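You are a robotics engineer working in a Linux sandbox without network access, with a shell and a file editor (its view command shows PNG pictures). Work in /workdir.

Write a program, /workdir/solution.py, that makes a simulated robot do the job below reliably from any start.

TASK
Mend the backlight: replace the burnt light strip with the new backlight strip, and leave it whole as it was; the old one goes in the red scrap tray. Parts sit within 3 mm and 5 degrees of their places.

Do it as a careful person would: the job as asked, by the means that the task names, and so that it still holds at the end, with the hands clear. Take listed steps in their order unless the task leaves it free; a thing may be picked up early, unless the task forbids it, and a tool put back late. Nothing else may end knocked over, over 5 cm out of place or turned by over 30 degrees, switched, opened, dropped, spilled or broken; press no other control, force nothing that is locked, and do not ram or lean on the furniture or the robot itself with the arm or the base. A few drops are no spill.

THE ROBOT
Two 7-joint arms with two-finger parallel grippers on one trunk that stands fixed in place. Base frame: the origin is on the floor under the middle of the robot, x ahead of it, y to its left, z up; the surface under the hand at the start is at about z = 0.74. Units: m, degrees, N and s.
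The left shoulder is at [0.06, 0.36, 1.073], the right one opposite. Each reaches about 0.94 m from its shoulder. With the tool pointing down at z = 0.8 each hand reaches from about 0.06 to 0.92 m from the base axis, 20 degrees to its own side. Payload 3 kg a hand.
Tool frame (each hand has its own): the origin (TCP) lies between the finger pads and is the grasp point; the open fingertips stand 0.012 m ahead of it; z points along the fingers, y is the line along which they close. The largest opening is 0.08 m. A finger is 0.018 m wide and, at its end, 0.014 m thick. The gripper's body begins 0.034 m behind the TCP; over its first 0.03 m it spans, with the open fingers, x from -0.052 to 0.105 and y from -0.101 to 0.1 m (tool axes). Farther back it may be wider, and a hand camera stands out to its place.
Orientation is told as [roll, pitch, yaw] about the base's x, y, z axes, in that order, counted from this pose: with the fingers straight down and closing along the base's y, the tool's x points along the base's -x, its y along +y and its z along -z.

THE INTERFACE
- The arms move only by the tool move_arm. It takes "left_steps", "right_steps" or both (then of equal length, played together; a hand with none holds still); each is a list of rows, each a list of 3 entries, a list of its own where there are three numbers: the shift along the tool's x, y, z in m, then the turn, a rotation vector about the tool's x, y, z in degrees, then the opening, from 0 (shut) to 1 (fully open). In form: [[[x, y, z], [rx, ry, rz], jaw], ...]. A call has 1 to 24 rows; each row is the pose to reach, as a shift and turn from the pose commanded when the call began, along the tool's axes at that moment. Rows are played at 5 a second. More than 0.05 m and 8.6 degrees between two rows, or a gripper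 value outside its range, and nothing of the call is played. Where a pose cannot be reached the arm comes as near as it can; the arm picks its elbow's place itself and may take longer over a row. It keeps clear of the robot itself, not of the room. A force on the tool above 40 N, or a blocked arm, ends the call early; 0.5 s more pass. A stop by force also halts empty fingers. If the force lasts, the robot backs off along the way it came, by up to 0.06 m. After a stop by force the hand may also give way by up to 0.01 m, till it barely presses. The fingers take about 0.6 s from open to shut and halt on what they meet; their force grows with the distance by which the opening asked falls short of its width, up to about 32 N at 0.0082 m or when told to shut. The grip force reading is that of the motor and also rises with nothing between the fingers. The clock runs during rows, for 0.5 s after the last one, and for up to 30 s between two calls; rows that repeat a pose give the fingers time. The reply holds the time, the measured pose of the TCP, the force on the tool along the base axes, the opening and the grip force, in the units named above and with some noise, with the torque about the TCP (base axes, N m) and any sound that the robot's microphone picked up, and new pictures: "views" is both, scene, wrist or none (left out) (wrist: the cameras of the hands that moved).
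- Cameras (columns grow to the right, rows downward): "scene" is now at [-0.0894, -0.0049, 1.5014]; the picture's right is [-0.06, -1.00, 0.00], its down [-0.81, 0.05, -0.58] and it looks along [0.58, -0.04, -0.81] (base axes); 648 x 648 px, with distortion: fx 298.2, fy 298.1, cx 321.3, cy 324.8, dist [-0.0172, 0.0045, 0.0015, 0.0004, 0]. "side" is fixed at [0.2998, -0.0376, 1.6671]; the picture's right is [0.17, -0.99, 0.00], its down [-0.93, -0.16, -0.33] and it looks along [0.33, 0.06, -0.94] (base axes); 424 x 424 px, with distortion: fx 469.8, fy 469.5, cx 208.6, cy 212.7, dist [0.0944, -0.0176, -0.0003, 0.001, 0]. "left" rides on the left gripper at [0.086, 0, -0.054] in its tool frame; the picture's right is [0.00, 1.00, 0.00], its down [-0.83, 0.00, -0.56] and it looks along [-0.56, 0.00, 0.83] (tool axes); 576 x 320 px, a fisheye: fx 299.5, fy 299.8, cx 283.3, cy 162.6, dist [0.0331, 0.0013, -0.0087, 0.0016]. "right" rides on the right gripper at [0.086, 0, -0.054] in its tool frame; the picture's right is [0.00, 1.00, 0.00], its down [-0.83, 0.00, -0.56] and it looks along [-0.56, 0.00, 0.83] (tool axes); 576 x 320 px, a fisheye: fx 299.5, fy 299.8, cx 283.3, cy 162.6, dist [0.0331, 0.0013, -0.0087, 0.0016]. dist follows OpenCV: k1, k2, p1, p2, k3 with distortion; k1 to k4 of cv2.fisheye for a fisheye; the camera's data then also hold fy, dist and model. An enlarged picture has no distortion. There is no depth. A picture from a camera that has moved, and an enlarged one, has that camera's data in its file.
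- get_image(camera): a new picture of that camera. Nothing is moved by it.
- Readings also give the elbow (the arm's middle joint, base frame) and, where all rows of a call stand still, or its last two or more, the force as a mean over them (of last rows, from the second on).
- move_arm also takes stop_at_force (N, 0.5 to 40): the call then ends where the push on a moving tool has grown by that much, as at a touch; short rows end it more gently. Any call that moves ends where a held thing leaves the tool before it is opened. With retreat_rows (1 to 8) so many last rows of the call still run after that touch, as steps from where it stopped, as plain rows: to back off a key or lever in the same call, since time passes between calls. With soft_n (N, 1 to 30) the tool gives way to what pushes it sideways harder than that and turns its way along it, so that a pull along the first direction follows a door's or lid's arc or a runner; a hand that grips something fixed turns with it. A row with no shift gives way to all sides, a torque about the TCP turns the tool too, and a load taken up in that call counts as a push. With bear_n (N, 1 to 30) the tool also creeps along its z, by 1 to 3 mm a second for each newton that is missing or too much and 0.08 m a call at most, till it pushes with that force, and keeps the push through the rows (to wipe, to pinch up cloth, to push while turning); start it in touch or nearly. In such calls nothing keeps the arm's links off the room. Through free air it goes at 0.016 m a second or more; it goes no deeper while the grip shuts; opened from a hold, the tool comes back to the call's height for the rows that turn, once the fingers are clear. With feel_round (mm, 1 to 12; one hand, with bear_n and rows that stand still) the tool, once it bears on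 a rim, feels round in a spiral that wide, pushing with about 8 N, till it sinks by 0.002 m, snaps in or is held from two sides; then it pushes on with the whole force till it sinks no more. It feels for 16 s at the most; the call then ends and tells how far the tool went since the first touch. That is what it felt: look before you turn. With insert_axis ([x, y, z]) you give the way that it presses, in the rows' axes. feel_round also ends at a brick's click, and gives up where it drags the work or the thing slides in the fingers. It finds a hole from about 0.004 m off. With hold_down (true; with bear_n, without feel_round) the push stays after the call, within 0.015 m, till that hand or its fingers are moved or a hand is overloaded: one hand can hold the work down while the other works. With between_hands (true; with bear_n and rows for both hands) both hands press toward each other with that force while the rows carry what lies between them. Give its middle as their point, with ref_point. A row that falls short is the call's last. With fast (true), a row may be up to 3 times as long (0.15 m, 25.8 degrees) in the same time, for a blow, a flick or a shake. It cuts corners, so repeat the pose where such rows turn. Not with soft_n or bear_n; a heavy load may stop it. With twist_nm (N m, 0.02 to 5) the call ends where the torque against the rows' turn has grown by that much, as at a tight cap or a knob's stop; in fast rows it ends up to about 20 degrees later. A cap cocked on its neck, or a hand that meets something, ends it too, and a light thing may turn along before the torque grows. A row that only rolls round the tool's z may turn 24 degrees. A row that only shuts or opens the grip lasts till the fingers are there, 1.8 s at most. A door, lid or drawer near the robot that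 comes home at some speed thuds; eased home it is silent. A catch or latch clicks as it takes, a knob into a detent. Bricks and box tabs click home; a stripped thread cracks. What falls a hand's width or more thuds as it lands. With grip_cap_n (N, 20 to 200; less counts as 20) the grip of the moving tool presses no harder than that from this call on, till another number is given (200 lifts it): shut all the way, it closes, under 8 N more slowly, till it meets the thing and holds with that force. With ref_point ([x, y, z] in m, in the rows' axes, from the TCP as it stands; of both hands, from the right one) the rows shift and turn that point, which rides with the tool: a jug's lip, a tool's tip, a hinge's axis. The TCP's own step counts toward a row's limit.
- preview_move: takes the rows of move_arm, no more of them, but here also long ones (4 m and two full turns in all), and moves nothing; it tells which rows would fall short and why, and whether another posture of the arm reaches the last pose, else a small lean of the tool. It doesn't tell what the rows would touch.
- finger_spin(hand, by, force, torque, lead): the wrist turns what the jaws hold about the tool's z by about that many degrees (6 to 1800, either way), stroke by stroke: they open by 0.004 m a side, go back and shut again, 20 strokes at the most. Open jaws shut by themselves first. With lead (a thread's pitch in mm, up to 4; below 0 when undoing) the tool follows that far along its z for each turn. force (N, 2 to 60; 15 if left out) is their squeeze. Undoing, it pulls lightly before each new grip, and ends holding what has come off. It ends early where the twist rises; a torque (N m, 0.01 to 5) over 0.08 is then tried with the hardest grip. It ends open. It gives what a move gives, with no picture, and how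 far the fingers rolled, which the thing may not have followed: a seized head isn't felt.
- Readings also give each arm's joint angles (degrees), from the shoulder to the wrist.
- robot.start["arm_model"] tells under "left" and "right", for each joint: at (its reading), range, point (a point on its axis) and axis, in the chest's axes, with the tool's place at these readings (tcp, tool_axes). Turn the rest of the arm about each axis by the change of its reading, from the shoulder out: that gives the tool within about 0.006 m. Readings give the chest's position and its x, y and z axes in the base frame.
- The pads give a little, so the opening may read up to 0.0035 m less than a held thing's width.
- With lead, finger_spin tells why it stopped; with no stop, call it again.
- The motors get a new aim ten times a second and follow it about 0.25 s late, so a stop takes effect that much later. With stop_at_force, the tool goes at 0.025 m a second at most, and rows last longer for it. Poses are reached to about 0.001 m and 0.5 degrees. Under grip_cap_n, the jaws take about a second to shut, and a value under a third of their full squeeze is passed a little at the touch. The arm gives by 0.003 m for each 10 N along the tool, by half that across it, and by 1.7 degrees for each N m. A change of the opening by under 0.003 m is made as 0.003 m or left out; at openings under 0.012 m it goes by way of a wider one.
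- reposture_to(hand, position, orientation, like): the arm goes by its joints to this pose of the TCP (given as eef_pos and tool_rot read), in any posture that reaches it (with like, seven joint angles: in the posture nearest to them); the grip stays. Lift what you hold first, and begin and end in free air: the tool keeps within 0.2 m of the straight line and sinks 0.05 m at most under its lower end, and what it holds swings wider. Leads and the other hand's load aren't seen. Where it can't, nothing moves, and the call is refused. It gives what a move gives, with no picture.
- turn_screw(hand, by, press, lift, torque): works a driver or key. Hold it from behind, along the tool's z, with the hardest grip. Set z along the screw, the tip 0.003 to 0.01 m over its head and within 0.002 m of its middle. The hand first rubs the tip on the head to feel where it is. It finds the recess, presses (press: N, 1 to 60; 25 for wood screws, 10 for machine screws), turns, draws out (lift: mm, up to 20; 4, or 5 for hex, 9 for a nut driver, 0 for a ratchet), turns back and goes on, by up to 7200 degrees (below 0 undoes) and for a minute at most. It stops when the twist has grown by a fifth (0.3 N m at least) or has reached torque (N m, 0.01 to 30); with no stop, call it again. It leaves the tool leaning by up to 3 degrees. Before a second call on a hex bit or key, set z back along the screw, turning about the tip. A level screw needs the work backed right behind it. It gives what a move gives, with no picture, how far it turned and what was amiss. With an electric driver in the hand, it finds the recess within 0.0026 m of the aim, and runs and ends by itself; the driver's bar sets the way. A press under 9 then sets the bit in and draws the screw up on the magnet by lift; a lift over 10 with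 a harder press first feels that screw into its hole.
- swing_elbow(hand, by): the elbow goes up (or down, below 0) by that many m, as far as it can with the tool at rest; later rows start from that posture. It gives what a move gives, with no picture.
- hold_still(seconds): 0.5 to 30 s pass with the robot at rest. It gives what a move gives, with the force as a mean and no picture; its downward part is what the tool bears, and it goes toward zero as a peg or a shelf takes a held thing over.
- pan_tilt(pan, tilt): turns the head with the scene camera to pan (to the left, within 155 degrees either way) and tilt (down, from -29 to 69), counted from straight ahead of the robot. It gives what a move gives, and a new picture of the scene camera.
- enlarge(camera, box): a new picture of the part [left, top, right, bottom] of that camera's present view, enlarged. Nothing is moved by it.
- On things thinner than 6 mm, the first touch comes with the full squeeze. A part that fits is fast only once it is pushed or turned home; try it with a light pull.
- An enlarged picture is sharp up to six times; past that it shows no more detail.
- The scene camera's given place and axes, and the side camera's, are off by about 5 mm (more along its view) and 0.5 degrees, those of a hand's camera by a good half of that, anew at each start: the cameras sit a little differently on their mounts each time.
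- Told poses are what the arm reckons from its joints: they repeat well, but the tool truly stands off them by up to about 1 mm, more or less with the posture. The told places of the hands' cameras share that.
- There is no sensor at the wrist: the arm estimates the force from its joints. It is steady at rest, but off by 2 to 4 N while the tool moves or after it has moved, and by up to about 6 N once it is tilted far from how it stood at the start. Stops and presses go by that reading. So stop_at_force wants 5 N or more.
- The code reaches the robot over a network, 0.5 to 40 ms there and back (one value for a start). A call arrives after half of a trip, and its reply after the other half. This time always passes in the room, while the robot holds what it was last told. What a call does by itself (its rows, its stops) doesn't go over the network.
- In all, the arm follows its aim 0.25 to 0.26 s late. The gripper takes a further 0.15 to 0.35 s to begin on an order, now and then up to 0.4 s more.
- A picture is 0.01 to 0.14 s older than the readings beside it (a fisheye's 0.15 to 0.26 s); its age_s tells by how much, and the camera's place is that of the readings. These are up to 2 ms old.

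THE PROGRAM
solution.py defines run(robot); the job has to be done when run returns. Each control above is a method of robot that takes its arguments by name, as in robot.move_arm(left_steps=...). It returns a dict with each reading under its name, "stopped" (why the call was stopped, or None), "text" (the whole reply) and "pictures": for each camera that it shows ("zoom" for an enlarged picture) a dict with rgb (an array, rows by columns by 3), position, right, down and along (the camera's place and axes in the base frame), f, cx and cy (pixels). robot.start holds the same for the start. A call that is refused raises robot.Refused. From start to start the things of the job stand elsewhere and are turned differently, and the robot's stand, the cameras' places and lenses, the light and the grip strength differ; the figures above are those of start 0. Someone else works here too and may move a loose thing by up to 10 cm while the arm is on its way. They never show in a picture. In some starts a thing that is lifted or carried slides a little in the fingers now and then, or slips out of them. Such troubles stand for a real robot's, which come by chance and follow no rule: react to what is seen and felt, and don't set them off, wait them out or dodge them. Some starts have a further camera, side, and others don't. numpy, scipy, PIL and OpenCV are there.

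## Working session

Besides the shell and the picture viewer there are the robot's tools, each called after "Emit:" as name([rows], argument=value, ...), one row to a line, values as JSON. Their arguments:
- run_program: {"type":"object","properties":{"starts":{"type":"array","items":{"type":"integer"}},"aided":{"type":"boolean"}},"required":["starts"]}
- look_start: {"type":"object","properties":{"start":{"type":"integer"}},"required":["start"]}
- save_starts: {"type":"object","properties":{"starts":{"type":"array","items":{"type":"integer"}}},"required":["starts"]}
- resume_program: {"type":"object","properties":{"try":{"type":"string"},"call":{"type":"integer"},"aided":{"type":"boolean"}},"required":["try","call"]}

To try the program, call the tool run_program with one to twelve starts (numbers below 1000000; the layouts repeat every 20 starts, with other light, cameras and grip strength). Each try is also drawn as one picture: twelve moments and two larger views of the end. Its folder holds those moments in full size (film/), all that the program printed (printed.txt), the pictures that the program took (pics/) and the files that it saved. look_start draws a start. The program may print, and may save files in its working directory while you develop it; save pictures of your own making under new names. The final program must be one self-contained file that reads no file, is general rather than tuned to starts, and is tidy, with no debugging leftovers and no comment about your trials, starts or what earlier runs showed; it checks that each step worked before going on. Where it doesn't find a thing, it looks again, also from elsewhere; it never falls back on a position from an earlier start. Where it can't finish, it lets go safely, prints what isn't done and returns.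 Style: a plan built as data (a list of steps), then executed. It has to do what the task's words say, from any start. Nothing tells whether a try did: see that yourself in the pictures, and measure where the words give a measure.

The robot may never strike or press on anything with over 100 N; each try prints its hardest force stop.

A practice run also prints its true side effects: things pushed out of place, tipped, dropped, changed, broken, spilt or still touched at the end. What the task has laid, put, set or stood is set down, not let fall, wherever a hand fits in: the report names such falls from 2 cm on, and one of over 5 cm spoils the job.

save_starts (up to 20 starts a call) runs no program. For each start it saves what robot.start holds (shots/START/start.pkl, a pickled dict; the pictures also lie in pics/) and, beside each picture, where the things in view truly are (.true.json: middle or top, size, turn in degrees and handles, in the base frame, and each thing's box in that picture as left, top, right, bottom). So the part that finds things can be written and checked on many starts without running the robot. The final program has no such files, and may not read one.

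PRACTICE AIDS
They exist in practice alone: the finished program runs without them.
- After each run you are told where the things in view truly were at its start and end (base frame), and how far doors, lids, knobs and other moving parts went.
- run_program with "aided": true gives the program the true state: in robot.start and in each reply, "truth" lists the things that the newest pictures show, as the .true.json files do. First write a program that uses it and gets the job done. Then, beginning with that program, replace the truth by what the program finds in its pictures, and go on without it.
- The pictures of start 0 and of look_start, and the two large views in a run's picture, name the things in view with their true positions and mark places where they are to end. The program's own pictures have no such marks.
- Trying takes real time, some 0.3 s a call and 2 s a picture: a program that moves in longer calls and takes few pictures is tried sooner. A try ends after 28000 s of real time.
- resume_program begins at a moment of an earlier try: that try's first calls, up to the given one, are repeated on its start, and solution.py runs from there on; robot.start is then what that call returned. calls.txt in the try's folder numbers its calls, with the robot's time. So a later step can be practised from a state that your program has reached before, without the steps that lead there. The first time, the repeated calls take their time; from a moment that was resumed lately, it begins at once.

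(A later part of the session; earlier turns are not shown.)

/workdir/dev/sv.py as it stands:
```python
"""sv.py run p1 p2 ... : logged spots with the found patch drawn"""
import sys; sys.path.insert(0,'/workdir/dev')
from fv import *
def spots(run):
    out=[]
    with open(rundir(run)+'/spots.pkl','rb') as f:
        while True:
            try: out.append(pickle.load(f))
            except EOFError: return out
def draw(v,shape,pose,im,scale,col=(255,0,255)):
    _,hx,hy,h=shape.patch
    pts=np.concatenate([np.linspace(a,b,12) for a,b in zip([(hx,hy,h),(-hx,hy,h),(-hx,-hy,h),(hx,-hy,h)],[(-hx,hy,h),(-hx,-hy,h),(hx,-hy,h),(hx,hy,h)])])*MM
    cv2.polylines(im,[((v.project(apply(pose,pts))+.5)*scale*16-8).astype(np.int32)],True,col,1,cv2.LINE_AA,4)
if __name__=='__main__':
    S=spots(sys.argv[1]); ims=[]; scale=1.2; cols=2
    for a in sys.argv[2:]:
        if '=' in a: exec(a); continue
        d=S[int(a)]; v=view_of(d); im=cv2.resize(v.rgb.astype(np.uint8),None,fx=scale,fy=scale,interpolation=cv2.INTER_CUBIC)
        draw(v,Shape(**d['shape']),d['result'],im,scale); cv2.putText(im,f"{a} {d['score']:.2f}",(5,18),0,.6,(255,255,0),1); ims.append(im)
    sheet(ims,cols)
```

```bash
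cd /workdir && cat src/a_geom.py src/b_shapes.py src/c_view.py src/d_fit.py
```

```text
"""Mend the backlight: open it, swap the burnt light strip for the new one, close it again."""
import itertools
from contextlib import suppress
from dataclasses import dataclass, field, replace

import cv2
import numpy as np
from scipy.optimize import least_squares, linprog
from scipy.spatial import ConvexHull
from scipy.spatial.transform import Rotation

MM = 0.001
DEG = np.pi / 180


# ---------------------------------------------------------------- poses (4 x 4 matrices)

def frame(x=0.0, y=0.0, z=0.0, yaw=0.0, pitch=0.0, roll=0.0):
    pose = np.eye(4)
    pose[:3, :3] = Rotation.from_euler('xyz', [roll, pitch, yaw], degrees=True).as_matrix()
    pose[:3, 3] = x, y, z
    return pose


def nudge(step):
    """The pose of a shift (m) and a rotation vector (rad), six numbers in all."""
    pose = np.eye(4)
    pose[:3, :3] = Rotation.from_rotvec(step[3:]).as_matrix()
    pose[:3, 3] = step[:3]
    return pose


def gap(a, b):
    """The shift and rotation vector that lead from pose a to pose b, in a's axes."""
    rel = np.linalg.inv(a) @ b
    return np.r_[rel[:3, 3], Rotation.from_matrix(rel[:3, :3]).as_rotvec()]


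def apply(pose, points):
    return np.asarray(points) @ pose[:3, :3].T + pose[:3, 3]


def raised(pose, height):
    return frame(z=height) @ pose


def yaw_of(pose):
    return np.degrees(np.arctan2(pose[1, 0], pose[0, 0]))


def level(pose, z=None):
    """The pose without its tilt, and at another height if one is given."""
    return frame(pose[0, 3], pose[1, 3], pose[2, 3] if z is None else z, yaw_of(pose))


inv = np.linalg.inv
norm = np.linalg.norm
DOWN = frame(pitch=180)                     # the tool with its fingers straight down


# ---------------------------------------------------------------- shapes
# Each shape has its origin under its middle and its length along y. Sizes are given in mm.

def box(half_x, y0, y1, z0, z1, x=0):
    """The low and the high corner of a box."""
    return np.array([(x - half_x, y0, z0), (x + half_x, y1, z1)]) * MM


def corners(block):
    return np.array(list(itertools.product(*block.T)))


def circle(radius, z, y=0, count=16):
    angles = np.linspace(0, 2 * np.pi, count, endpoint=False)
    return np.c_[radius * np.cos(angles), y + radius * np.sin(angles), np.full(count, z)] * MM


def walls(half_x, half_y, thick, top, notch=0):
    """Four walls, less a notch to either side of the long ones' middle."""
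    return ([box(thick / 2, *span, 0, top, side * (half_x - thick / 2))
             for side in (-1, 1) for span in ((-half_y, -notch), (notch, half_y))]
            + [box(half_x, y, y + thick, 0, top) for y in (-half_y, half_y - thick)])


def ring(half_x, half_y, z, notch=0):
    """The sides of a rectangle, anticlockwise, less a notch to either side of each one's middle."""
    sides = []
    for quarter, (across, along) in enumerate([(half_x, half_y), (half_y, half_x)] * 2):
        for a, b in ((-along, -notch), (notch, along)):
            sides.append(apply(frame(yaw=90 * quarter), np.array([(across, a, z), (across, b, z)]) * MM))
    return sides


@dataclass
class Shape:
    """boxes hide what is behind them. patch tells how the shape shows from afar: its colours, and the half width,
    half length and height of a rectangle that has them. hulls are convex pieces that show by their outline;
    rims are edges that are brighter on their left than on their right; voids are lines with no such edge.
    A side seen at a slope under gloss mirrors what is round it, and so counts as background."""
    boxes: list
    patch: tuple = None
    hulls: list = field(default_factory=list)
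    rims: list = field(default_factory=list)
    voids: list = field(default_factory=list)
    gloss: float = 0.0

    @property
    def feet(self):
        """Points, 2.5 mm apart at most, that cover the ground under the shape."""
        xs, ys = (np.linspace(-half, half, int(half / 1.25) + 2) for half in self.patch[1:3])
        return np.stack(np.meshgrid(xs, ys, 0), -1).reshape(-1, 3) * MM

    def outline(self, eye):
        segments = []
        for hull in map(ConvexHull, self.hulls):
            facing = hull.equations @ [*eye, 1] > self.gloss * eye[2]
            for face, corner in np.argwhere(facing[:, None] & ~facing[hull.neighbors]):
                segments.append(hull.points[np.delete(hull.simplices[face], corner)])
        return segments

    def hides(self, eye, points):
        """Which of the points the shape hides from the eye; all in the shape's own axes."""
        rays, hidden = np.where(np.abs(points - eye) < 1e-9, 1e-9, points - eye).T, np.zeros(len(points), bool)
        for low, high in self.boxes:
            a, b = (low + 0.05 * MM - eye)[:, None] / rays, (high - 0.05 * MM - eye)[:, None] / rays
            enter, leave = np.minimum(a, b).max(0), np.maximum(a, b).min(0)
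            hidden |= (enter < leave) & (enter < 1) & (leave > 0)
        return hidden


def relief(points, things, floor):
    """The height of the top of what stands at each point: one of things, a list of (shape, pose), or the floor."""
    heights = np.full(len(points), floor)
    for shape, pose in things:
        local, boxes = apply(inv(pose), points)[:, None, :2], np.array(shape.boxes)
        over = ((local >= boxes[:, 0, :2]) & (local <= boxes[:, 1, :2])).all(2)
        heights = np.maximum(heights, np.max(over * (boxes[:, 1, 2] + pose[2, 3]), 1))
    return heights


def settle(shape, pose, things, floor):
    """The pose in which a shape comes to rest on things or on the floor; it may slope the ways in which it is long."""
    ground = relief(apply(level(pose), shape.feet), things, floor)
    limits = [(-0.36, 0.36) if half > 20 else (0, 0) for half in shape.patch[1:3]] + [(0, None)]
    across, along, height = linprog([0, 0, 1], -(shape.feet + (0, 0, 1)), -ground, bounds=limits).x
    return level(pose, height) @ frame(pitch=-np.arctan(across) / DEG, roll=np.arctan(along) / DEG)


def bar_shape(length):
    block = box(5.9, -length / 2, length / 2, 0, 11.9)
    return Shape([block], (['black', 'slate'], 6, length / 2, 9), [corners(block)], gloss=0.3)


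def disc(radius, z, y):
    return np.vstack([circle(radius * 1.04, z, y, 8), [(0, y * MM, (z + 0.01) * MM)]])


LENSES = (-104, -52, 0, 52, 104)
PINS = (78, -26)
ROWS = (-55, 0, 55)

PAN = Shape([box(95, -155, 155, 0, 4)] + walls(95, 155, 8, 27) + walls(95, 155, 3, 41, 20)
            + [box(7, -132, 132, 0, 9, x) for x in ROWS],
            (['white'], 84, 144, 33), rims=ring(95, 155, 41, 26), voids=ring(98.7, 158.7, 41, 26))
OPEN_PAN = replace(PAN, patch=(['white', 'grey'], 96, 156, 38))
LEDGE = Shape([box(95, -155, 155, 0, 27)])          # what bears the diffuser
DIFFUSER = Shape([box(91.5, -151.5, 151.5, 0, 2)] + walls(91.5, 151.5, 4, 14), (['white', 'grey'], 91.5, 151.5, 8),
                 rims=ring(91.5, 151.5, 14) + ring(87.4, 147.4, 2.1))
TRAY = Shape([box(42.5, -152.5, 152.5, 0, 4)] + walls(42.5, 152.5, 2, 22), (['red'], 43, 153, 13),
             [corners(box(42, -152, 152, 4, 22))])
LONG_BAR, SHORT_BAR = bar_shape(280), bar_shape(160)
CAP = Shape([box(4, -4, 4, 0, 10)], (['blue', 'navy'], 5.5, 5.5, 8),
            [np.vstack([circle(6.4, 0), circle(6.4, 10), circle(0.9, 15.6)])])
STRIP = Shape([box(8.5, -132, 132, 0, 2), box(7, 118, 130, 0, 10)] + [box(6, y - 6, y + 6, 0, 6.5) for y in LENSES],
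              (['white', 'tan'], 8.5, 132, 3),
              [corners(box(8.5, -132, 132, 0, 2))] + [disc(1.6, 6.9, y) for y in LENSES] + [disc(2.1, 2.05, y) for y in PINS])
RESTS = Shape([box(15, y - 4, y + 4, -10, 0) for y in (-94, 0, 94)], (['tan'], 15, 98, 0))


# ---------------------------------------------------------------- pictures

def camera_frame(picture, origin):
    """The pose with the axes of a picture's camera and this origin."""
    axes = Rotation.from_matrix(np.transpose([picture['right'], picture['down'], picture['along']]))
    return nudge(np.r_[origin, axes.as_rotvec()])


class View:
    """A picture and its camera, at the told pose unless a better one is known.

    fingers is what of the robot shows in the picture, as a list of (shape, pose)."""

    def __init__(self, picture, pose=None, fingers=()):
        self.rgb, self.fingers = picture['rgb'].astype(np.float32), list(fingers)
        self.pose = camera_frame(picture, picture['position']) if pose is None else pose
        self.focal = np.array([picture['f'], picture.get('fy', picture['f'])])
        self.centre = np.array([picture['cx'], picture['cy']])
        self.model, self.dist = picture.get('model'), picture.get('dist')

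    @property
    def eye(self):
        return self.pose[:3, 3]

    def project(self, points):
        """Pixels of points in the base frame; far outside the picture for what is behind the lens."""
        local = apply(inv(self.pose), points)
        flat = local[..., :2] / np.maximum(local[..., 2:], 1e-4)
        radius = np.maximum(norm(flat, axis=-1, keepdims=True), 1e-9)
        if self.model == 'fisheye':
            angle = np.arctan(radius)
            flat = flat * angle * np.polyval([*self.dist[::-1], 1], angle ** 2) / radius
        elif self.model:
            k1, k2, p1, p2, k3 = self.dist
            x, y, r2 = flat[..., :1], flat[..., 1:], np.minimum(radius ** 2, 4)
            flat = flat * np.polyval([k3, k2, k1, 1], r2) + np.concatenate(
                [2 * p1 * x * y + p2 * (r2 + 2 * x * x), p1 * (r2 + 2 * y * y) + 2 * p2 * x * y], -1)
        return np.where(local[..., 2:] > 0.005, flat * self.focal + self.centre, -1e4)

    def shows(self, pixels, margin=0):
        limit = np.array(self.rgb.shape[1::-1]) - 1 - margin
        return ((pixels >= margin) & (pixels <= limit)).all(-1)

    def sees(self, points, things):
        """Which of the points are in the picture and not hidden by things, a list of (shape, pose)."""
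        seen = self.shows(self.project(points), 3)
        for shape, pose in self.fingers + things:
            seen[seen] = ~shape.hides(apply(inv(pose), self.eye), apply(inv(pose), points[seen]))
        return seen


def sample(image, pixels):
    """The image's values at an array of rows by columns of pixel places."""
    return cv2.remap(image, pixels.astype(np.float32), None, cv2.INTER_CUBIC, borderMode=cv2.BORDER_REPLICATE)


# ---------------------------------------------------------------- fitting shapes to pictures

class Edges:
    """The edges of a group of shapes that a view shows, as points in the group's own axes.

    group and blockers are lists of (shape, pose): in the group's axes, and in the base frame."""

    def __init__(self, view, group, pose, blockers, voids=False):
        self.view = view
        rows = []
        for shape, place in group:
            eye = apply(inv(pose @ place), view.eye)
            for segments, signed in ((shape.outline(eye), 0), (shape.rims, 1), (shape.voids * voids, -1)):
                for start, end in (apply(place, segment) for segment in segments):
                    count = int(np.ceil(norm(end - start) / (6 * MM)))
                    step = (end - start) / count
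                    rows += [[*(start + (k + 0.5) * step), *step, signed] for k in range(count)]
        rows = np.array(rows)
        seen = view.sees(apply(pose, rows[:, :3]), blockers + [(shape, pose @ place) for shape, place in group])
        self.points, steps, self.signed, self.void = rows[seen, :3], rows[seen, 3:6], rows[seen, 6:] != 0, rows[seen, 6:] < 0
        self.crosswise = np.abs(steps[:, 1]) < 0.7 * norm(steps, axis=1)
        spread = np.linspace(-0.45, 0.45, 9)[:, None]
        self.runs = view.project(apply(pose, self.points[:, None] + steps[:, None] * spread))
        along = self.runs[:, -1] - self.runs[:, 0]
        self.normals = along[:, ::-1] * [1, -1] / (norm(along, axis=1, keepdims=True) + 1e-9)
        self.places = np.sum(self.runs[:, 4] * self.normals, 1)
        self.weights = np.zeros(len(self.points))

    def contrast(self, reach):
        """The picture's contrast across each edge point, from -reach to reach in half pixels."""
        offsets = np.arange(-reach - 0.5, reach + 0.6, 0.5)
        if not len(self.points):
            return np.zeros((0, len(offsets) - 2))
        pixels = self.runs[:, :, None] + offsets[:, None] * self.normals[:, None, None]
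        colours = sample(self.view.rgb, pixels.reshape(-1, len(offsets), 2)).reshape(*pixels.shape[:3], 3).mean(1)
        change = colours[:, 2:] - colours[:, :-2]
        wrong_way = self.signed & (change[..., 0] < 0)
        gain = np.maximum(1, 120 / (35 + colours[:, 1:-1].mean(2)))
        return norm(change, axis=2) * gain * ~wrong_way * self.view.shows(pixels[:, 4, 1:-1], 1)

    def match(self, reach):
        """Tie each point to the clearest edge of the picture near it, and weigh it by that edge's contrast."""
        contrast = self.contrast(reach + 0.5)
        left, mid, right = contrast[:, :-2], contrast[:, 1:-1], contrast[:, 2:]
        offsets = np.arange(-reach, reach + 0.1, 0.5)
        merit = np.where((mid > left) & (mid >= right), mid, 0) * np.exp(-(offsets / reach) ** 2)
        best = np.arange(len(mid)), merit.argmax(1)
        bend = np.minimum(left[best] - 2 * mid[best] + right[best], -1e-6)
        found = merit[best] > 0
        self.places = self.places + found * (offsets[best[1]] + 0.25 * (left[best] - right[best]) / bend)
        self.weights = found * np.clip((mid[best] - 5) / 30, 0, 1) ** 0.5
        return self

    def misses(self, pose):
        """By how many pixels the points miss their places if the group has this pose."""
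        return np.sum(self.view.project(apply(pose, self.points)) * self.normals, 1) - self.places

    def rates(self, pose):
        """How the misses change as the pose shifts and turns, one row for each of the six ways."""
        return np.array([self.misses(pose @ nudge(step)) - self.misses(pose) for step in np.eye(6) * 1e-5]) / 1e-5

    def hits(self, pose):
        """Which of the points lie on a clear edge."""
        return (self.weights > 0.4) & (np.abs(self.misses(pose)) < 1)

    def best_near(self, pose, spread):
        """The pose within twice the spread that lays most points on contrast."""
        reach = 30
        contrast = self.contrast(reach)
        merit = np.pad(np.where(self.void, -0.7, 1) * contrast / (contrast + 60), ((0, 0), (1, 1)))
        middle = frame(*self.points.mean(0)) if len(merit) else np.eye(4)
        moved = lambda step: pose @ middle @ nudge(step) @ inv(middle)
        rates = np.array([self.misses(moved(step)) / 1e-4 for step in np.eye(6) * 1e-4])
        grain = spread_of(0.4, 0.4, 1, 0.7, 0.3) * max(1, (self.view.eye[2] - pose[2, 3]) / 0.2)
        counts = np.minimum(2 * spread / grain, 16).astype(int)
        steps = np.stack(np.meshgrid(*[np.linspace(-2 * s, 2 * s, 2 * n + 1) if n else [0] for s, n in zip(spread, counts)]),
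                         -1).reshape(-1, 6)
        rows = np.arange(len(merit))
        scores = [merit[rows, np.clip(np.rint(2 * (part @ rates + reach) + 1), 0, 4 * reach + 2).astype(int)].sum(1)
                  for part in np.array_split(steps, 1 + len(steps) // 3000)]
        return moved(steps[np.argmax(np.concatenate(scores) - 0.1 * np.sum((steps / spread) ** 2, 1))])


def spread_of(x, y, z, tilt, turn, roll=None):
    """How far a pose may be off, from mm and degrees."""
    return np.array([x * MM, y * MM, z * MM, tilt * DEG, (tilt if roll is None else roll) * DEG, turn * DEG])


def fit(view, group, guess, spread, blockers):
    """The pose near the guess at which the group's edges lie on the picture's, and the share that do."""
    pose = Edges(view, group, guess, blockers, voids=True).best_near(guess, spread)
    for reach in (3, 2, 1.5):
        edges = Edges(view, group, pose, blockers).match(reach)
        rates = edges.rates(pose)
        for _ in range(6):
            misses = edges.misses(pose)
            weighted = rates * edges.weights ** 2 / (0.6 ** 2 + misses ** 2)
            pose = pose @ nudge(np.linalg.solve(weighted @ rates.T + np.diag(spread ** -2.0),
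                                                gap(pose, guess) / spread ** 2 - weighted @ misses))
    return pose, edges.hits(pose).sum() / max(len(edges.points), 6)


def ends_show(view, shape, pose, blockers):
    """Whether a fitted shape ends where it should: its sides fit just as well when it has slid along them."""
    edges = Edges(view, [(shape, np.eye(4))], pose, blockers).match(1.5)
    return 2 * edges.hits(pose)[edges.crosswise].sum() >= edges.crosswise.sum()


def calibrate(views, group, guess):
    """The true pose of a hand's camera in the axes of its supposed one, and the group's pose, from several views."""
    spread = np.r_[spread_of(3, 3, 3, 0.3, 0.3), spread_of(20, 20, 0.1, 0.05, 5)]
    poses = [fit(view, group, guess, spread_of(5, 5, 4, 0.3, 1), [])[0] for view in views]
    edges = [Edges(view, group, pose, []).match(2) for view, pose in zip(views, poses)]

    def costs(x):
        fix, pose = nudge(x[:6] * spread[:6]), guess @ nudge(x[6:] * spread[6:])
        seen_as = [view.pose @ inv(view.pose @ fix) @ pose for view in views]
        return np.concatenate([0.3 * e.weights * (e.misses(a) - e.misses(b)) for e, a, b in zip(edges, seen_as, poses)] + [x])

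    x = least_squares(costs, np.zeros(12)).x * spread
    return nudge(x[:6]), guess @ nudge(x[6:])
```

```bash
cd /workdir && cat src/e_spot.py src/f_arm.py
```

```text
# ---------------------------------------------------------------- spotting shapes by their colour
# Colours are logarithms of red over green, of blue over green and of brightness, less those of the green board.

COLOURS = dict(board=(0, 0, 0), shade=(0, 0, -0.5), table=(0.15, 0.29, 0.2), grey=(0.32, 0.13, 0.1), white=(0.33, 0.11, 0.78),
               black=(0.35, 0.13, -0.6), slate=(0.33, 0.11, -0.2), tan=(0.4, -0.14, 0.63), red=(1.18, 0, -0.2),
               blue=(0.03, 0.29, 0.42), navy=(0.03, 0.29, -0.2))
CELL = 2 * MM


def likeness(view, names):
    """For each pixel, how surely it has one of the named colours."""
    red, green, blue = cv2.split(np.log(cv2.GaussianBlur(view.rgb, (0, 0), 0.7) + 8))
    tones = np.dstack([red - green, blue - green, (red + green + blue) / 3])
    board = (red < green - 0.15) & (blue < green) & (red + blue < 2 * green - 0.35)
    tones -= np.median(tones[board], 0) if board.mean() > 0.005 else (-0.33, -0.13, 4.6)
    distances = np.dstack([(tones - colour) ** 2 @ np.array([0.1, 0.1, 0.3]) ** -2 for colour in COLOURS.values()])
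    odds = np.exp(distances.min(2, keepdims=True) - distances)
    return (odds @ np.isin(list(COLOURS), names) / odds.sum(2)).astype(np.float32)


def spot(view, shape, near, things, reach=0.15):
    """The level pose within reach of near, and at its height, where the shape shows best; and how well, from 0 to 1.

    What other things hide is left out, and so are those of its colour. Of its two ways round, it gives the nearer."""
    names, half_x, half_y, height = shape.patch
    count = int((np.hypot(half_x, half_y) + 12) * MM / CELL)
    cells = np.moveaxis(np.mgrid[-count:count + 1, -count:count + 1], 0, -1) * CELL / MM
    steps = np.arange(-reach - count * CELL, reach + count * CELL, CELL)
    places = near[:3, 3] + np.stack(np.meshgrid(steps, steps, height * MM, indexing='ij'), -1)[:, :, 0]
    alike = [(other, pose) for other, pose in things if other.patch[0][0] == names[0]]
    seen = view.sees(places, things) & view.sees(2 * places - view.eye, alike)
    seen = cv2.erode(seen.astype(np.uint8), np.ones((5, 5)))
    signal = sample(likeness(view, names), view.project(places)) * seen - (0.5 if shape is CAP else 0.5 * seen)
    farness = np.hypot(steps[:, None], steps)
    farness = 0.4 * farness + (farness > reach)
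    found = []
    for yaw in yaw_of(near) + (np.arange(-90, 90, 1.5) if half_y > half_x else np.zeros(1)):
        outside = np.max(np.abs(cells @ frame(yaw=yaw)[:2, :2]) - (half_x, half_y), -1)
        core = np.clip(0.5 - outside / 2, 0, 1)
        border = np.clip(4.5 - outside / 2, 0, 1) - core
        scores = cv2.filter2D(signal, -1, core / core.sum() - border / border.sum(), borderType=cv2.BORDER_CONSTANT)
        best = np.unravel_index(np.argmax(scores - farness), scores.shape)
        found.append((scores[best] - farness[best], frame(*places[best][:2], near[2, 3], yaw), scores[best]))
    return max(found, key=lambda entry: entry[0])[1:]


def yellowness(view, pose, points):
    """How yellow the view is at most of these points, given in mm in the axes of a pose."""
    colours = sample(view.rgb, view.project(apply(pose, np.array([points]) * MM)))[0] + 8
    return np.median(np.log(colours[:, 0] / colours[:, 2]))


def plug_ahead(view, pose):
    """The pose of a strip, turned if need be so that the end with the tan plug lies at its +y."""
    plug = [(x, y, 10) for x in (-3, 0, 3) for y in (121, 124, 127)]
    return max((pose, pose @ frame(yaw=180)), key=lambda way: yellowness(view, way, plug))


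def blue_patch(view, point):
    """The pixels, four to each of the picture's, of the blue patch that is nearest to a point; None if there is none."""
    window = view.project(point) + np.moveaxis(np.mgrid[-50:50:0.5, -50:50:0.5], 0, -1)
    blueness = cv2.GaussianBlur(np.log(np.maximum(sample(view.rgb, window), 0) + 8) @ [-1, -1, 2], (0, 0), 1.5)
    ground, top = np.percentile(blueness, (50, 97.5))
    count, labels = cv2.connectedComponents(np.uint8(blueness > max(ground + 0.2, (ground + top) / 2, top - 0.27)))
    patches = [window[labels == label] for label in range(1, count) if np.sum(labels == label) > 800]
    return min(patches, key=lambda patch: norm(patch.mean(0) - view.project(point)), default=None)


def outline_of(pixels):
    """The middle and the form of the outline round some pixels: Fourier terms of how far they reach each way."""
    terms = np.fft.rfft(np.max(pixels @ circle(1 / MM, 0, count=48)[:, :2].T, 0)) / 24
    return np.array([terms[1].real, terms[1].imag]), terms[2:9] / terms[0]


def stance(view, patch, near):
    """How a support pin that shows as a patch lies, at the height of a pose near it.

    Gives its x and y, and the yaw that turns +y toward its tip, or None if it stands."""
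    middle, form = outline_of(patch)

    def outline(place, yaw, tilt):
        pose = frame(*place, near[2, 3] + 0.0075, yaw or 0, roll=-tilt) @ frame(z=-0.0078)
        return outline_of(view.project(apply(pose, CAP.hulls[0])))

    def centred(*way):
        return least_squares(lambda place: outline(place, *way)[0] - middle, near[:2, 3], x_scale=MM).x

    place = centred(None, 0)
    ways = [(None, 0)] + list(itertools.product(range(-180, 180, 6), (90, 132)))        # on its side, or on its cone
    way = min(ways, key=lambda way: norm(outline(place, *way)[1] - form) + 0.01 * (way[1] > 0))
    return *centred(*way), way[0]


# ---------------------------------------------------------------- the arms

SLOP = np.diag(spread_of(0.4, 0.4, 0.4, 0.15, 0.15) ** 2)       # how a tool's reading scatters round its aim


class Trouble(Exception):
    """A step did not go as it should."""


class Link:
    """The robot, with its latest readings."""

    def __init__(self, robot):
        self.robot, self.readings, self.sounds = robot, robot.start, ''
        self.arms = Arm(self, 'left'), Arm(self, 'right')

    def call(self, control, **arguments):
        reply = getattr(self.robot, control)(**arguments)
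        self.readings = {**self.readings, **reply}
        self.sounds += ''.join(line for line in reply['text'].splitlines() if line.startswith('heard'))
        return reply

    def lose_aims(self):
        """After a stop, the poses commanded are the measured ones."""
        for arm in self.arms:
            arm.aim, arm.doubt = arm.pose, SLOP


class Arm:
    """One arm. aim is the pose last commanded, round which the tool sticks and slips; doubt is its covariance."""

    def __init__(self, link, side):
        self.link, self.side = link, side
        self.out = 1 if side == 'left' else -1
        self.model = link.robot.start['arm_model'][side]
        self.shoulder = np.add(self.model['point'][0], link.readings['chest position'])
        self.aim, self.origin, self.doubt = self.pose, self.pose, SLOP
        self.opening = min(self.width, 0.08)
        picture = link.robot.start['pictures'][side]
        self.mount = inv(camera_frame(picture, self.pose[:3, 3])) @ View(picture).pose
        self.fix, self.board = np.eye(4), None

    def reading(self, name):
        return self.link.readings[f'{self.side}_{name}']

    @property
    def pose(self):
        return frame(*self.reading('eef_pos'), *self.reading('tool_rot')[::-1]) @ DOWN

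    @property
    def width(self):
        return self.reading('gripper_width')

    @property
    def push(self):
        """The upward force on the tool."""
        return self.reading('wrist_force')[2]

    def advance(self, step, slop):
        """Note that the aim has made a step. A doubt of its axes turns into one of its place on the way."""
        back = inv(nudge(step))
        carry = np.kron(np.eye(2), back[:3, :3])
        carry[:3, 3:] = np.cross(np.eye(3), back[:3, 3]) @ back[:3, :3]
        self.aim, self.doubt = self.aim @ nudge(step), carry @ self.doubt @ carry.T + slop

    def move(self, goal, speed=0.2, rest=0, bump=False, **options):
        """Go straight to a pose. Gives the reply; its 'stopped' is set only by a touch that was asked for."""
        while True:
            self.origin, way = self.aim, gap(self.aim, goal)
            count = int(np.ceil(max(norm(way[:3]) * 5 / speed, norm(way[3:]) / (8 * DEG), 0.5)))
            played = min(count, 24 - rest)
            shares = [k / count for k in range(1, played + 1)] + [1] * (rest if played == count else 0)
            rows = [[(way[:3] * share).tolist(), (way[3:] * share / DEG).tolist(), self.opening / 0.08] for share in shares]
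            reply = self.link.call('move_arm', **{f'{self.side}_steps': rows}, **options)
            stopped = reply['stopped']
            if stopped and 'stop_at_force' in options and 'the force on the tool' in stopped:
                self.advance(way * (gap(self.aim, self.pose)[:3] @ way[:3]) / (way[:3] @ way[:3]), SLOP / 2)
                return reply
            if stopped or 'out of reach' in reply['text']:
                self.link.lose_aims()
                if bump and 'passed its limit' in str(stopped):
                    return reply
                raise Trouble(stopped or f'the {self.side} arm cannot reach')
            self.advance(way * played / count, SLOP / 25)
            if played == count:
                return reply

    def trail(self):
        """The poses that the tool passed on the last 40 mm of its latest move."""
        back = gap(self.pose, self.origin)
        return [self.pose @ nudge(back * length / norm(back[:3])) for length in (0.01, 0.02, 0.03, 0.04) if length < norm(back[:3])]

    def glide(self, goal, speed=0.2, rest=0):
        """Move through free air, where the tool's reading also tells where the aim truly lies."""
        self.move(goal, speed, rest)
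        miss = gap(self.aim, self.pose)
        if miss @ inv(self.doubt + SLOP) @ miss > 50:
            self.doubt = 30 * SLOP
        gain = self.doubt @ inv(self.doubt + SLOP)
        self.aim, self.doubt = self.aim @ nudge(gain @ miss), self.doubt - gain @ self.doubt

    def rise_to(self, height, speed=0.2):
        if self.aim[2, 3] < height:
            self.glide(raised(self.aim, height - self.aim[2, 3]), speed)

    def unfold(self, height):
        """Rise to a height, and draw away from the shoulder, near which the arm would meet itself."""
        with suppress(Trouble):
            self.rise_to(height, 0.1)
        away = (self.aim[:3, 3] - self.shoulder)[:2]
        if norm(away) < 0.37:
            self.glide(frame(*away * (0.39 / norm(away) - 1), max(height - self.aim[2, 3], 0)) @ self.aim, 0.1)

    def travel(self, goal, height):
        """Go to a pose with the empty hand, crossing at this height or over it."""
        self.rise_to(height)
        if abs(gap(self.aim, goal)[5]) > 145 * DEG:         # the short way round may lie past the wrist's limit
            self.glide(frame(*self.aim[:3, 3], -55 * self.out) @ DOWN)
        if goal[2, 3] < height:
            self.glide(raised(goal, height - goal[2, 3]))
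        self.glide(goal)

    def handy(self, pose):
        """Of a tool pose and the same half a turn round, the one that the wrist reaches with ease."""
        return pose if -40 <= -self.out * yaw_of(pose @ DOWN) < 140 else pose @ frame(yaw=180)

    def touch(self, goal, force=5, speed=0.008):
        """Feel the way to a pose; tells whether something was met."""
        return bool(self.move(goal, speed, stop_at_force=force)['stopped'])

    def set_jaws(self, opening):
        self.opening = opening
        for _ in range(3):
            if not self.move(self.aim, rest=1, bump=True)['stopped']:
                break

    def look(self):
        """A picture from the hand's camera, once the hand is at rest.

        The camera's place is reckoned from the tool's, so that a steady error of that reading cancels out."""
        self.link.call('hold_still', seconds=0.6)
        picture = self.link.call('get_image', camera=self.side)['pictures'][self.side]
        return View(picture, camera_frame(picture, self.pose[:3, 3]) @ self.mount @ self.fix, [self.fingers()])

    def fingers(self):
        """The fingers, as something that hides what is behind them."""
        half = self.width / MM / 2
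        boxes = [box(10, *sorted((side * (half - 1), side * (half + 17))), -12, 13) for side in (-1, 1)]
        boxes += [box(12, *sorted((side * (half + 3), side * (half + 45))), -50, -8) for side in (-1, 1)]
        return Shape(boxes), self.pose

    def links(self, angles):
        """The tool's pose and the places of the joints at these joint angles."""
        pose, joints = frame(*self.link.readings['chest position']), []
        for axis, point, turn in zip(self.model['axis'], self.model['point'], np.subtract(angles, self.model['at'])):
            joints.append(apply(pose, point))
            pose = pose @ frame(*point) @ nudge(np.r_[0, 0, 0, np.multiply(axis, turn * DEG)]) @ inv(frame(*point))
        tool = frame(*self.model['tcp'])
        tool[:3, :3] = np.transpose(self.model['tool_axes'])
        return pose @ tool, joints

    def elbow_out_angles(self, goal):
        """Joint angles that reach a pose with the elbow swung 40 degrees away from the other arm."""
        def misses(angles):
            tool, joints = self.links(angles)
            reach, elbow = joints[5] - joints[1], joints[3] - joints[1]
            left = np.cross([0, 0, 1], reach)
            swing = np.arctan2(self.out * elbow @ left, elbow @ np.cross(reach / norm(reach), left))
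            return np.r_[gap(tool, goal) * [1000, 1000, 1000, 300, 300, 300], 0.2 * (swing / DEG - 40)]

        low, high = np.transpose(self.model['range'])
        low[1] = 0
        start = [-10, 35, 40, 120, -35, 45, 20 + 0.9 * self.out * yaw_of(goal @ DOWN)]
        return least_squares(misses, start, bounds=(low + 4, high - 4)).x

    def swing(self, goal):
        """Go to a pose well above the work with the elbow out, which leaves room for the other arm."""
        orientation = Rotation.from_matrix((goal @ DOWN)[:3, :3]).as_euler('xyz', degrees=True)
        for _ in range(2):
            try:
                reply = self.link.call('reposture_to', hand=self.side, position=goal[:3, 3].tolist(),
                                       orientation=orientation.tolist(), like=self.elbow_out_angles(goal).tolist())
            except self.link.robot.Refused:
                self.glide(goal)
                continue
            if reply['stopped']:
                self.link.lose_aims()
                raise Trouble(reply['stopped'])
            self.aim, self.doubt = goal, SLOP / 10
            return
```

```bash
cd /workdir && cat dev/z_debug.py && cat dev/ed.py && ls dev | tr '\n' ' ' && ls runs 2>/dev/null | tail -5; ls; df -h /workdir | tail -1; free -m
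```

```text
# ======================= practice instrumentation (not part of the final program) =======================
import pickle, re, traceback, functools
def log(*a):
    with open('log.txt','a') as f: print(*a,file=f)
def sh(g): return '['+' '.join(f'{v:.1f}' for v in g[:3]*1e3)+' | '+' '.join(f'{v:.2f}' for v in g[3:]/DEG)+']'
DBG={'n':0,'truth':[],'job':None,'seen':{},'fits':0,'spots':0}
TN={'right rim bar':'short','left rim bar':'short','near rim bar':'long','far rim bar':'long','diffuser':'diffuser','left support pin':'pin','right support pin':'pin','burnt strip':'burnt','new strip':'new back','pan':'backlight pan','tray':'red scrap'}
def true_of(name,pose):
    ts=[t for t in DBG['truth'] if TN.get(name,name) in t['name']]
    if not ts: return None
    return min(ts,key=lambda t:0 if pose is None else norm(np.array(t['centre'][:2])-pose[:2,3]))
def tr(name,pose):
    t=true_of(name,pose)
    if not t or t.get('old'): return ''
    return f"T({(t['centre'][0]-pose[0,3])*1e3:.0f},{(t['centre'][1]-pose[1,3])*1e3:.0f},{(t['foot_top_z'][0]-pose[2,3])*1e3:.0f} yaw {(t['yaw']-yaw_of(pose)+45)%90-45:.0f} tilt {t['tilt']})"
_call=Link.call
def call(self,control,**a):
    DBG['n']+=1
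    try: r=_call(self,control,**a)
    except self.robot.Refused as e: log('  REFUSED',control,a.get('hand'),a.get('position'),e); raise
    if r.get('truth'):
        names={t['name'] for t in r['truth']}
        DBG['truth']=r['truth']+[dict(t,old=True) for t in (DBG['truth'] or self.robot.start.get('truth') or []) if t['name'] not in names]
        for t in r['truth']:
            if any(k in t['name'] for k in ('pan','red scrap','leaflet','cloth')):
                v=np.array(t['centre']); o=DBG['seen'].get(t['name'])
                if o is not None and norm(v-o)>0.0065: log('  ## MOVED',t['name'],np.round((v-o)*1e3),t.get('yaw'))
                DBG['seen'][t['name']]=v
    ex=[l for l in r['text'].split('\n') if not l.startswith(('left_','right_','clock','chest','head ')) and 'joints allow' not in l and 'stops so far' not in l and 'picture' not in l]
    ex=' | '.join(ex)
    if ex and control in('move_arm','reposture_to','hold_still','swing_elbow') and ('heard' in ex or control!='hold_still' and 'as much as was asked' not in ex): log(f"  #{DBG['n']} t={r['clock']}",ex[:260])
    with open('trace.txt','a') as f:
        g=self.readings; print(DBG['n'],g['clock'],control,*[(s[0],g[s+'_eef_pos'],g[s+'_tool_rot'],g[s+'_wrist_force'],g[s+'_gripper_width']) for s in ('left','right')],ex[:400],g['left_elbow'],g['right_elbow'],file=f)
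    return r
Link.call=call
def vdump(view):
    if not hasattr(view,'png'): view.png=cv2.imencode('.png',view.rgb.astype(np.uint8))[1]
    return dict(n=DBG['n'],png=view.png,told=view.pose,pose=view.pose,focal=view.focal,centre=view.centre,model=view.model,dist=view.dist,fingers=[(dict(boxes=s.boxes),p) for s,p in view.fingers],truth=DBG['truth'])
_fit=fit
def fit(view,group,guess,spread,blockers):
    pose,s=_fit(view,group,guess,spread,blockers); DBG['last']=(gap(guess,pose),s,len(Edges(view,group,pose,blockers).points),pose); DBG['fits']+=1
    with open('fits.pkl','ab') as f: pickle.dump(dict(vdump(view),group=[(dict(s.__dict__),p) for s,p in group],guess=guess,spread=spread,blockers=[(dict(boxes=s.boxes),p) for s,p in blockers],result=pose,support=s),f)
    if group[0][0] is TRAY: log('  tray',lastfit('tray'))
    return pose,s
_spot=spot
def spot(view,shape,near,blockers,reach=0.15):
    pose,s=_spot(view,shape,near,blockers,reach)
    name=[n for n,x in (('pan',PAN),('pan',OPEN_PAN),('tray',TRAY),('strip',STRIP),('long',LONG_BAR),('short',SHORT_BAR),('pin',CAP),('diffuser',DIFFUSER)) if x is shape][0]
    with open('spots.pkl','ab') as f: pickle.dump(dict(vdump(view),shape=dict(shape.__dict__),near=near,reach=reach,blockers=[(dict(boxes=s.boxes,patch=s.patch),p) for s,p in blockers],result=pose,score=s),f)
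    log(f"  spot {name} #{DBG['n']} p{DBG['spots']} s={s:.2f} {sh(gap(near,pose))} {tr(name,pose)}"); DBG['spots']+=1
    return pose,s
def wrap(name,after=None,before=None):
    f=getattr(Job,name)
    @functools.wraps(f)
    def g(self,*a,**k):
        if before: before(self,*a)
        r=f(self,*a,**k)
        if after: after(self,r,*a)
        return r
    setattr(Job,name,g)
def lastfit(n): g,s,c,p=DBG['last']; return f"#{DBG['n']} f{DBG['fits']-1} {sh(g)} s={s:.2f}/{c} {tr(n,p)}"
wrap('fit_pan',lambda j,r,arm,*a:log('  pan',arm.side[0],lastfit('pan')))
wrap('fit_part',lambda j,r,p,*a:p.in_hand is None and log('  held' if p.in_hand is not None else '  part',lastfit(p.name),f'w={p.arm.width*1e3:.1f}'))
wrap('calibrate_camera',lambda j,r,arm:log('  fix',sh(gap(np.eye(4),arm.fix)),'pan',np.round(j.pan[:3,3],4)))
wrap('carry_out',before=lambda j,n,a,*s:log(f"== {a.__name__} {getattr(s[0],'name',getattr(s[0],'side','')) if s else ''} #{DBG['n']} t={j.link.readings['clock']}"))
wrap('let_go',before=lambda j,p,q:log(f"  let go z={(j.place_of(p)[2,3]-j.board)*1e3:.1f}"))
wrap('check_hold',lambda j,r,p:log('  hold',f"#{DBG['n']} f{DBG['fits']-2}",sh(gap(np.eye(4),p.grip@p.in_hand)),tr(p.name,j.place_of(p)),f'w={p.arm.width*1e3:.1f}','ASKEW'*bool(p.astray)))
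wrap('find_burnt_strip',lambda j,r:log('  ROW',j.row))
wrap('track_down',lambda j,r,p:log('  GUESSES',p.name,[(np.round((inv(j.bench)@g)[:3,3]*1e3).astype(int).tolist(),round(yaw_of(g))) for g in r]))
_yellow=yellowness
def yellowness(*a):
    y=_yellow(*a); log(f'    yellow {y:.2f}'); return y
_peck=Job.peck
def peck(self,part,goal):
    arm=part.arm; touch=arm.touch
    def t(*a,**k):
        r=touch(*a,**k); log('  touch',sh(gap(goal,self.place_of(part))),f'F={arm.push:.0f}'); return r
    arm.touch=t
    try: r=_peck(self,part,goal)
    finally: del arm.touch
    log('  home' if r else '  miss',sh(gap(goal,self.place_of(part))),f'F={arm.push:.0f}'); return r
Job.peck=peck
_swing=Arm.swing
def swing(self,goal):
    _swing(self,goal); DBG.setdefault('sw'+self.side,[]).append((self.pose-goal)[:3,3]*1e3)
Arm.swing=swing
_pull=Job.pull_off
def pull(self,part):
    arm=part.arm; h=self.other(arm); f0=arm.push; z0=arm.pose[2,3]; rec=[]; mv=arm.move
    def move(*a,**k):
        rec.append((round(f0-arm.push),round(h.push),round(float(arm.pose[2,3]-z0)*1e3,1))); return mv(*a,**k)
    arm.move=move
    try: _pull(self,part)
    finally: del arm.move; log('  PULL',part.name,'max',max([r[0] for r in rec]+[0]),'last',rec[-2:],'n',len(rec))
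Job.pull_off=pull
_print=print
def print(*a,**k):
    if 'file' not in k: log('  TROUBLE',str(a[0]).split(': ',1)[-1],*a[1:],f"#{DBG['n']}")
    _print(*a,**k)
_run=run
def run(robot):
    try: _run(robot); log('END',robot.hold_still(seconds=.5)['clock'],[(np.round(np.mean(DBG[k],0),2),np.round(np.std(DBG[k],0),2)) for k in ('swleft','swright') if k in DBG])
    except Exception: log('CRASH',traceback.format_exc()[-900:])
_td=Job.track_down
def track_down(self,part):
    try: return _td(self,part)
    finally:
        t=true_of(part.name,part.pose)
        if t: log('  TRUE',part.name,np.round(apply(inv(self.bench),[*t['centre'][:2],t['foot_top_z'][0]])*1e3).astype(int).tolist(),'h',round((t['foot_top_z'][1]-t['foot_top_z'][0])*1e3),'yaw',t['yaw'],'tilt',t['tilt'],'old'*bool(t.get('old')))
Job.track_down=track_down
wrap('drag',lambda j,r,p,q:log(f"  DRAG F={p.arm.push:.0f} to",np.round((inv(j.bench)@p.pose)[:3,3]*1e3).astype(int).tolist()))

_ends=ends_show
def ends_show(*a):
    r=_ends(*a)
    if not r: log('  TROUBLE ends do not show')
    return r

_mv=Arm.move; _gl=Arm.glide
def ev(*a):
    with open('moves.pkl','ab') as f: pickle.dump(a,f)
def mv(self,goal,speed=0.2,rest=0,bump=False,**o):
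    a=self.aim
    try: r=_mv(self,goal,speed,rest,bump,**o)
    except Trouble: ev(self.side,'lost',DBG['n'],a,self.aim,self.pose,speed,goal); raise
    ev(self.side,'move' if not r['stopped'] else 'touch' if 'stop_at_force' in o and 'the force on the tool' in r['stopped'] else 'lost',DBG['n'],a,self.aim,self.pose,speed,goal); return r
def gl(self,*a,**k):
    _gl(self,*a,**k); ev(self.side,'glide',DBG['n'],None,self.aim,self.pose,0,None)
Arm.move=mv; Arm.glide=gl
_sw2=Arm.swing
def sw2(self,goal):
    _sw2(self,goal); ev(self.side,'swing',DBG['n'],None,self.aim,self.pose,0,goal)
Arm.swing=sw2
_la=Link.lose_aims
def la(self):
    _la(self)
    for a in self.arms: ev(a.side,'reset',DBG['n'],None,a.aim,a.pose,0,None)
Link.lose_aims=la
wrap('feel_diffuser',lambda j,r,*a:log(f'  felt {(r-j.board)*1e3:.1f}'))
_stance=stance
def stance(view,patch,near):
    r=_stance(view,patch,near); p=frame(r[0],r[1],near[2,3]); t=true_of('pin',p) or {}
    with open('caps.pkl','ab') as f: pickle.dump(dict(vdump(view),near=near,result=r),f)
    if DBG.get('stn')!=DBG['n']: log(f"  {'cap' if r[2] is None and t.get('tilt',0)<20 else 'STANCE'} #{DBG['n']} tip {r[2]} {sh(gap(near,p))[:-18]}]",tr('pin',p),t.get('yaw'))
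    DBG['stn']=DBG['n']; return r
wrap('best_grip',lambda j,r,p:log('  GRIP',sh(gap(p.pose@p.grip,r)),f'low {j.lowest(p,r)*1e3:.1f}'))
wrap('take_stock',before=lambda j:log('  STOCK'))
wrap('tip_over',before=lambda j,c:log('  TIP',c.kind.leans,f"#{DBG['n']}"))
wrap('stand_up',before=lambda j,c:log('  STAND UP',f"#{DBG['n']}"),after=lambda j,r,c:log('  STOOD'))
def sub(f,a,b):
    f='/workdir/src/'+f; s=open(f).read(); assert s.count(a)==1,(f,a[:60],s.count(a)); open(f,'w').write(s.replace(a,b))
def between(f,a,b,new):
    """replace from the start of a up to (not including) b"""
    f='/workdir/src/'+f; s=open(f).read(); assert s.count(a)==1,(f,a,s.count(a)); i=s.index(a); j=s.index(b,i+1); open(f,'w').write(s[:i]+new+s[j:])
caps.pkl capset.py capspots.pkl cv.py e70.py e80.py e81.py e82.py ed.py fv.py geo1.py hv.py mkx.py sv.py t1.py t10.py t11.py t12.py t13.py t14.py t15.py t16.py t17.py t18.py t19.py t2.py t20.py t21.py t22.py t23.py t24.py t3.py t30.py t31.py t32.py t33.py t34.py t35.py t36.py t37.py t38.py t39.py t4.py t40.py t41.py t5.py t6.py t7.py t8.py t9.py t9b.py x_drop.py x_flat.py x_probe.py x_reach.py z_debug.py 032_start5
032_start6
032_start7
032_start8
032_start9
dev
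e1.py
e10.py
e11.py
e12.py
e13.py
e14.py
e2.py
e20.py
e3.py
e4.py
e5.py
e6.py
e7.py
e8.py
e9.py
lg.py
lg.sh
lib.py
lst.py
mk.sh
mkd.sh
pics
runs
sheet.py
shots
solution.py
src
src_v1
src_v2
src_v3
src_v4
src_v5
start0
tr.py
v
/dev/vda        252G  5.7G   76G   8% /
               total        used        free      shared  buff/cache   available
Mem:            3984         351        3037          13         829        3633
Swap:              0           0           0
```

```bash
cd /workdir && cat dev/geo1.py | head -40; cat dev/fv.py; cat dev/t37.py | head -40; cat lg.py
```

```text
import sys,json,glob,os; sys.path.insert(0,'/workdir')
import numpy as np, cv2
from PIL import Image
def loadpic(f):
    j=json.load(open(f.replace('.png','.json'))); j['rgb']=np.array(Image.open(f).convert('RGB')); return j
def src(*names):
    g={}
    exec(compile(''.join(open(f).read() for f in sorted(glob.glob('/workdir/src/*.py')) if not names or os.path.basename(f)[0] in names),'src','exec'),g); return g
def rect(G,v,org,ex,ey,w,h,res=0.0001,tick=0.001,gain=1.0):
    """plane picture: origin org, axes ex (right), ey (down)"""
    a=np.arange(int(w/res))*res; b=np.arange(int(h/res))*res
    P=np.array(org)+a[None,:,None]*np.array(ex)+b[:,None,None]*np.array(ey)
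    uv=v.project(P); im=G['sample'](v.rgb,uv); im[~v.shows(uv)]=0
    im=np.clip(255*(np.clip(im,0,255)/255*gain)**0.8,0,255).astype(np.uint8).copy()
    for k in range(int(w/tick)+1):
        x=int(round(k*tick/res)); cv2.line(im,(x,0),(x,14 if k%5==0 else 6),(255,255,0))
        if k%5==0: cv2.putText(im,str(round(k*tick*1000)),(x+2,26),0,0.4,(255,255,0))
    for k in range(int(h/tick)+1):
        y=int(round(k*tick/res)); cv2.line(im,(0,y),(14 if k%5==0 else 6,y),(255,255,0))
        if k%5==0: cv2.putText(im,str(round(k*tick*1000)),(16,y+4),0,0.4,(255,255,0))
    return im
def save(ims,cols,f='/workdir/v/a.png'):
    w=max(i.shape[1] for i in ims);h=max(i.shape[0] for i in ims)
    W=np.zeros((h*((len(ims)+cols-1)//cols),w*cols,3),np.uint8)
    for k,i in enumerate(ims): W[(k//cols)*h:(k//cols)*h+i.shape[0],(k%cols)*w:(k%cols)*w+i.shape[1]]=i
    Image.fromarray(W).save(f)
"""fv.py run f1 f2 ... : overlay of logged fits"""
import sys,glob,pickle,numpy as np,cv2
sys.path.insert(0,'/workdir/dev')
G={}
exec(''.join(open(f).read() for f in sorted(glob.glob('/workdir/src/*.py'))),G); globals().update(G)
def rundir(run):
    r,_,st=str(run).partition(':'); return glob.glob(f'/workdir/runs/{int(r):03d}_start{st or chr(42)}')[0]
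def fits(run):
    out=[]
    with open(rundir(run)+'/fits.pkl','rb') as f:
        while True:
            try: out.append(pickle.load(f))
            except EOFError: return out
def view_of(d):
    v=View.__new__(View); v.rgb=cv2.imdecode(d['png'],1).astype(np.float32)
    v.fingers=[(Shape(**s),p) for s,p in d.get('fingers',[])]
    for k in('told','pose','focal','centre','model','dist'): setattr(v,k,d[k])
    return v
def group_of(d): return [(Shape(**s),p) for s,p in d['group']]
def blockers_of(d): return [(Shape(**s),p) for s,p in d['blockers']]
def overlay(v,items,box=None,scale=2,gain=1.0):
    im=np.clip(255*(v.rgb/255)**(1/gain),0,255).astype(np.uint8)
    if box is None: box=(0,0,im.shape[1],im.shape[0])
    im=cv2.resize(im[box[1]:box[3],box[0]:box[2]],None,fx=scale,fy=scale,interpolation=cv2.INTER_CUBIC)
    for group,pose,bl in items:
        e=Edges(v,group,pose,bl); px=e.runs[:,4].copy(); e.match(1.5); ok=(e.weights>0.4)&(abs(e.misses(pose))<1)
        for p,o in zip(px,ok):
            q=((p-box[:2]+.5)*scale-.5)*16
            cv2.circle(im,(int(q[0]),int(q[1])),24,(0,255,0) if o else (255,0,0),-1,cv2.LINE_AA,4)
    return im
def sheet(ims,cols):
    h=max(i.shape[0] for i in ims); w=max(i.shape[1] for i in ims); rows=-(-len(ims)//cols)
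    S=np.zeros((rows*h,cols*w,3),np.uint8)
    for k,i in enumerate(ims): S[k//cols*h:k//cols*h+i.shape[0],k%cols*w:k%cols*w+i.shape[1]]=i
    cv2.imwrite('/workdir/v/a.png',S[...,::-1])
def sh(g): return '['+' '.join(f'{v:.1f}' for v in g[:3]*1e3)+' | '+' '.join(f'{v:.2f}' for v in g[3:]/DEG)+']'
if __name__=='__main__':
    F=fits(sys.argv[1]); ims=[]; box=None; scale=1.2; cols=2; gain=1
    for a in sys.argv[2:]:
        if '=' in a: exec(a); continue
        ds=[F[int(k)] for k in a.split('+')]
        im=overlay(view_of(ds[0]),[(group_of(d),d['result'],blockers_of(d)) for d in ds],box,scale,gain)
        cv2.putText(im,a,(4,16),0,.5,(255,255,0),1); ims.append(im)
    sheet(ims,cols)
import sys; sys.path.insert(0,'/workdir/dev')
from sv import *
D=pickle.load(open('/workdir/dev/capspots.pkl','rb')); tr=[];fa=[]
for i,d in enumerate(D):
    if not d['run'].startswith(('31','32')): continue
    v=view_of(d); tw=[(CAP,p) for s,p in d['blockers'] if s['patch'][0][0]=='blue']
    ts=[t for t in d['truth'] if 'pin' in t['name'] and not t.get('old') and all(norm(p[:2,3]-t['centre'][:2])>.006 for _,p in tw)]
    near=level(d['near'],.754); pose,s=spot(v,CAP,near,tw)
    e=min([norm(np.array(t['centre'][:2])-pose[:2,3])*1e3 for t in ts]+[999])
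    p2,s2=spot(v,CAP,near,tw+[(Shape([box(9,-9,9,0,14)],CAP.patch),frame(*t['centre'][:2],t['centre'][2]-.007)) for t in ts])
    tr.append(s); fa.append(s2)
    if s<.5 or e>6 or s2>.15: print(i,d['run'],d['n'],f'{s:.2f} err {e:.0f} false {s2:.2f}',np.round(p2[:2,3],2))
print(len(tr),np.percentile(tr,(10,50)),np.percentile(fa,(50,90,100)))
import resource; print(resource.getrusage(0).ru_maxrss/1e3)
"""lg.py RUN [starts] : one short line per step"""
import sys,glob,re
run=int(sys.argv[1]); ds=[d for d in sorted(glob.glob(f'runs/{run:03d}_*')) if len(sys.argv)<3 or d.split('start')[1] in sys.argv[2:]]
for d in ds:
    print('#####',d); out=''
    for l in open(d+'/log.txt'):
        l=l.rstrip()
        if 'TROUBLE dropped' in l: continue
        l=re.sub(r'(right|left|near|far|burnt|new) (rim bar|support pin|strip) ?','',l) if not l.startswith('==') else l
        l=l.replace('GUESSES','G').replace(', ',',') if 'GUESSES' in l else l
        if l.startswith('  G '): out+=' <'+l.strip().split('),')[0]+')>'; continue
        if l.startswith('=='):
            w=l.split(); out+=' | '+{'set_aside':'-','put_in':'+'}.get(w[1],w[1][:5]+' ')+''.join(x[0] for x in w[2:-2])
        elif m:=re.search(r'PULL.*max (\d+) last.*\((-?\d+), (-?\d+), (-?[\d.]+)\), \(',l): pass
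        elif m:=re.match(r'  touch \[(\S+) (\S+) (\S+)',l): out+=f' t{m[3]}'
        elif 'TROUBLE' in l or 'MOVED' in l or 'CRASH' in l or 'REFUSED' in l or 'ROW' in l or 'GUESSES' in l or 'DROP' in l or 'TRUE' in l or 'DRAG' in l or 'GAVE' in l or 'STAN' in l or 'GRIP' in l or 'TIP' in l or 'STOCK' in l or 'STOOD' in l or 'felt' in l and '#' not in l and float(l.split()[1])>2 and '+' in out: out+=' <'+re.sub(' +',' ',l.strip().replace('TROUBLE ','').replace('the ',''))[:70]+' '+''.join(re.findall(r'#\d+$',l)[:len(l)>80])+'>'
        elif m:=re.search(r'(#\d+).*heard: (?!pop|snap)([^|]*)',l): out+=f' <{m[1]} {m[2][:40]}>'
        elif m:=re.search(r'(#\d+).*\((\w)\w+ hand\).*passed its',l): out+=f' <{m[1]} 40N{m[2]}>'
        elif m:=re.search(r'(#\d+).*(left the tool|out of reach)',l): out+=f' <{m[1]} {m[2]}>'
        elif l.startswith('END'): out+=' '+l[:10]
    print(out)
```

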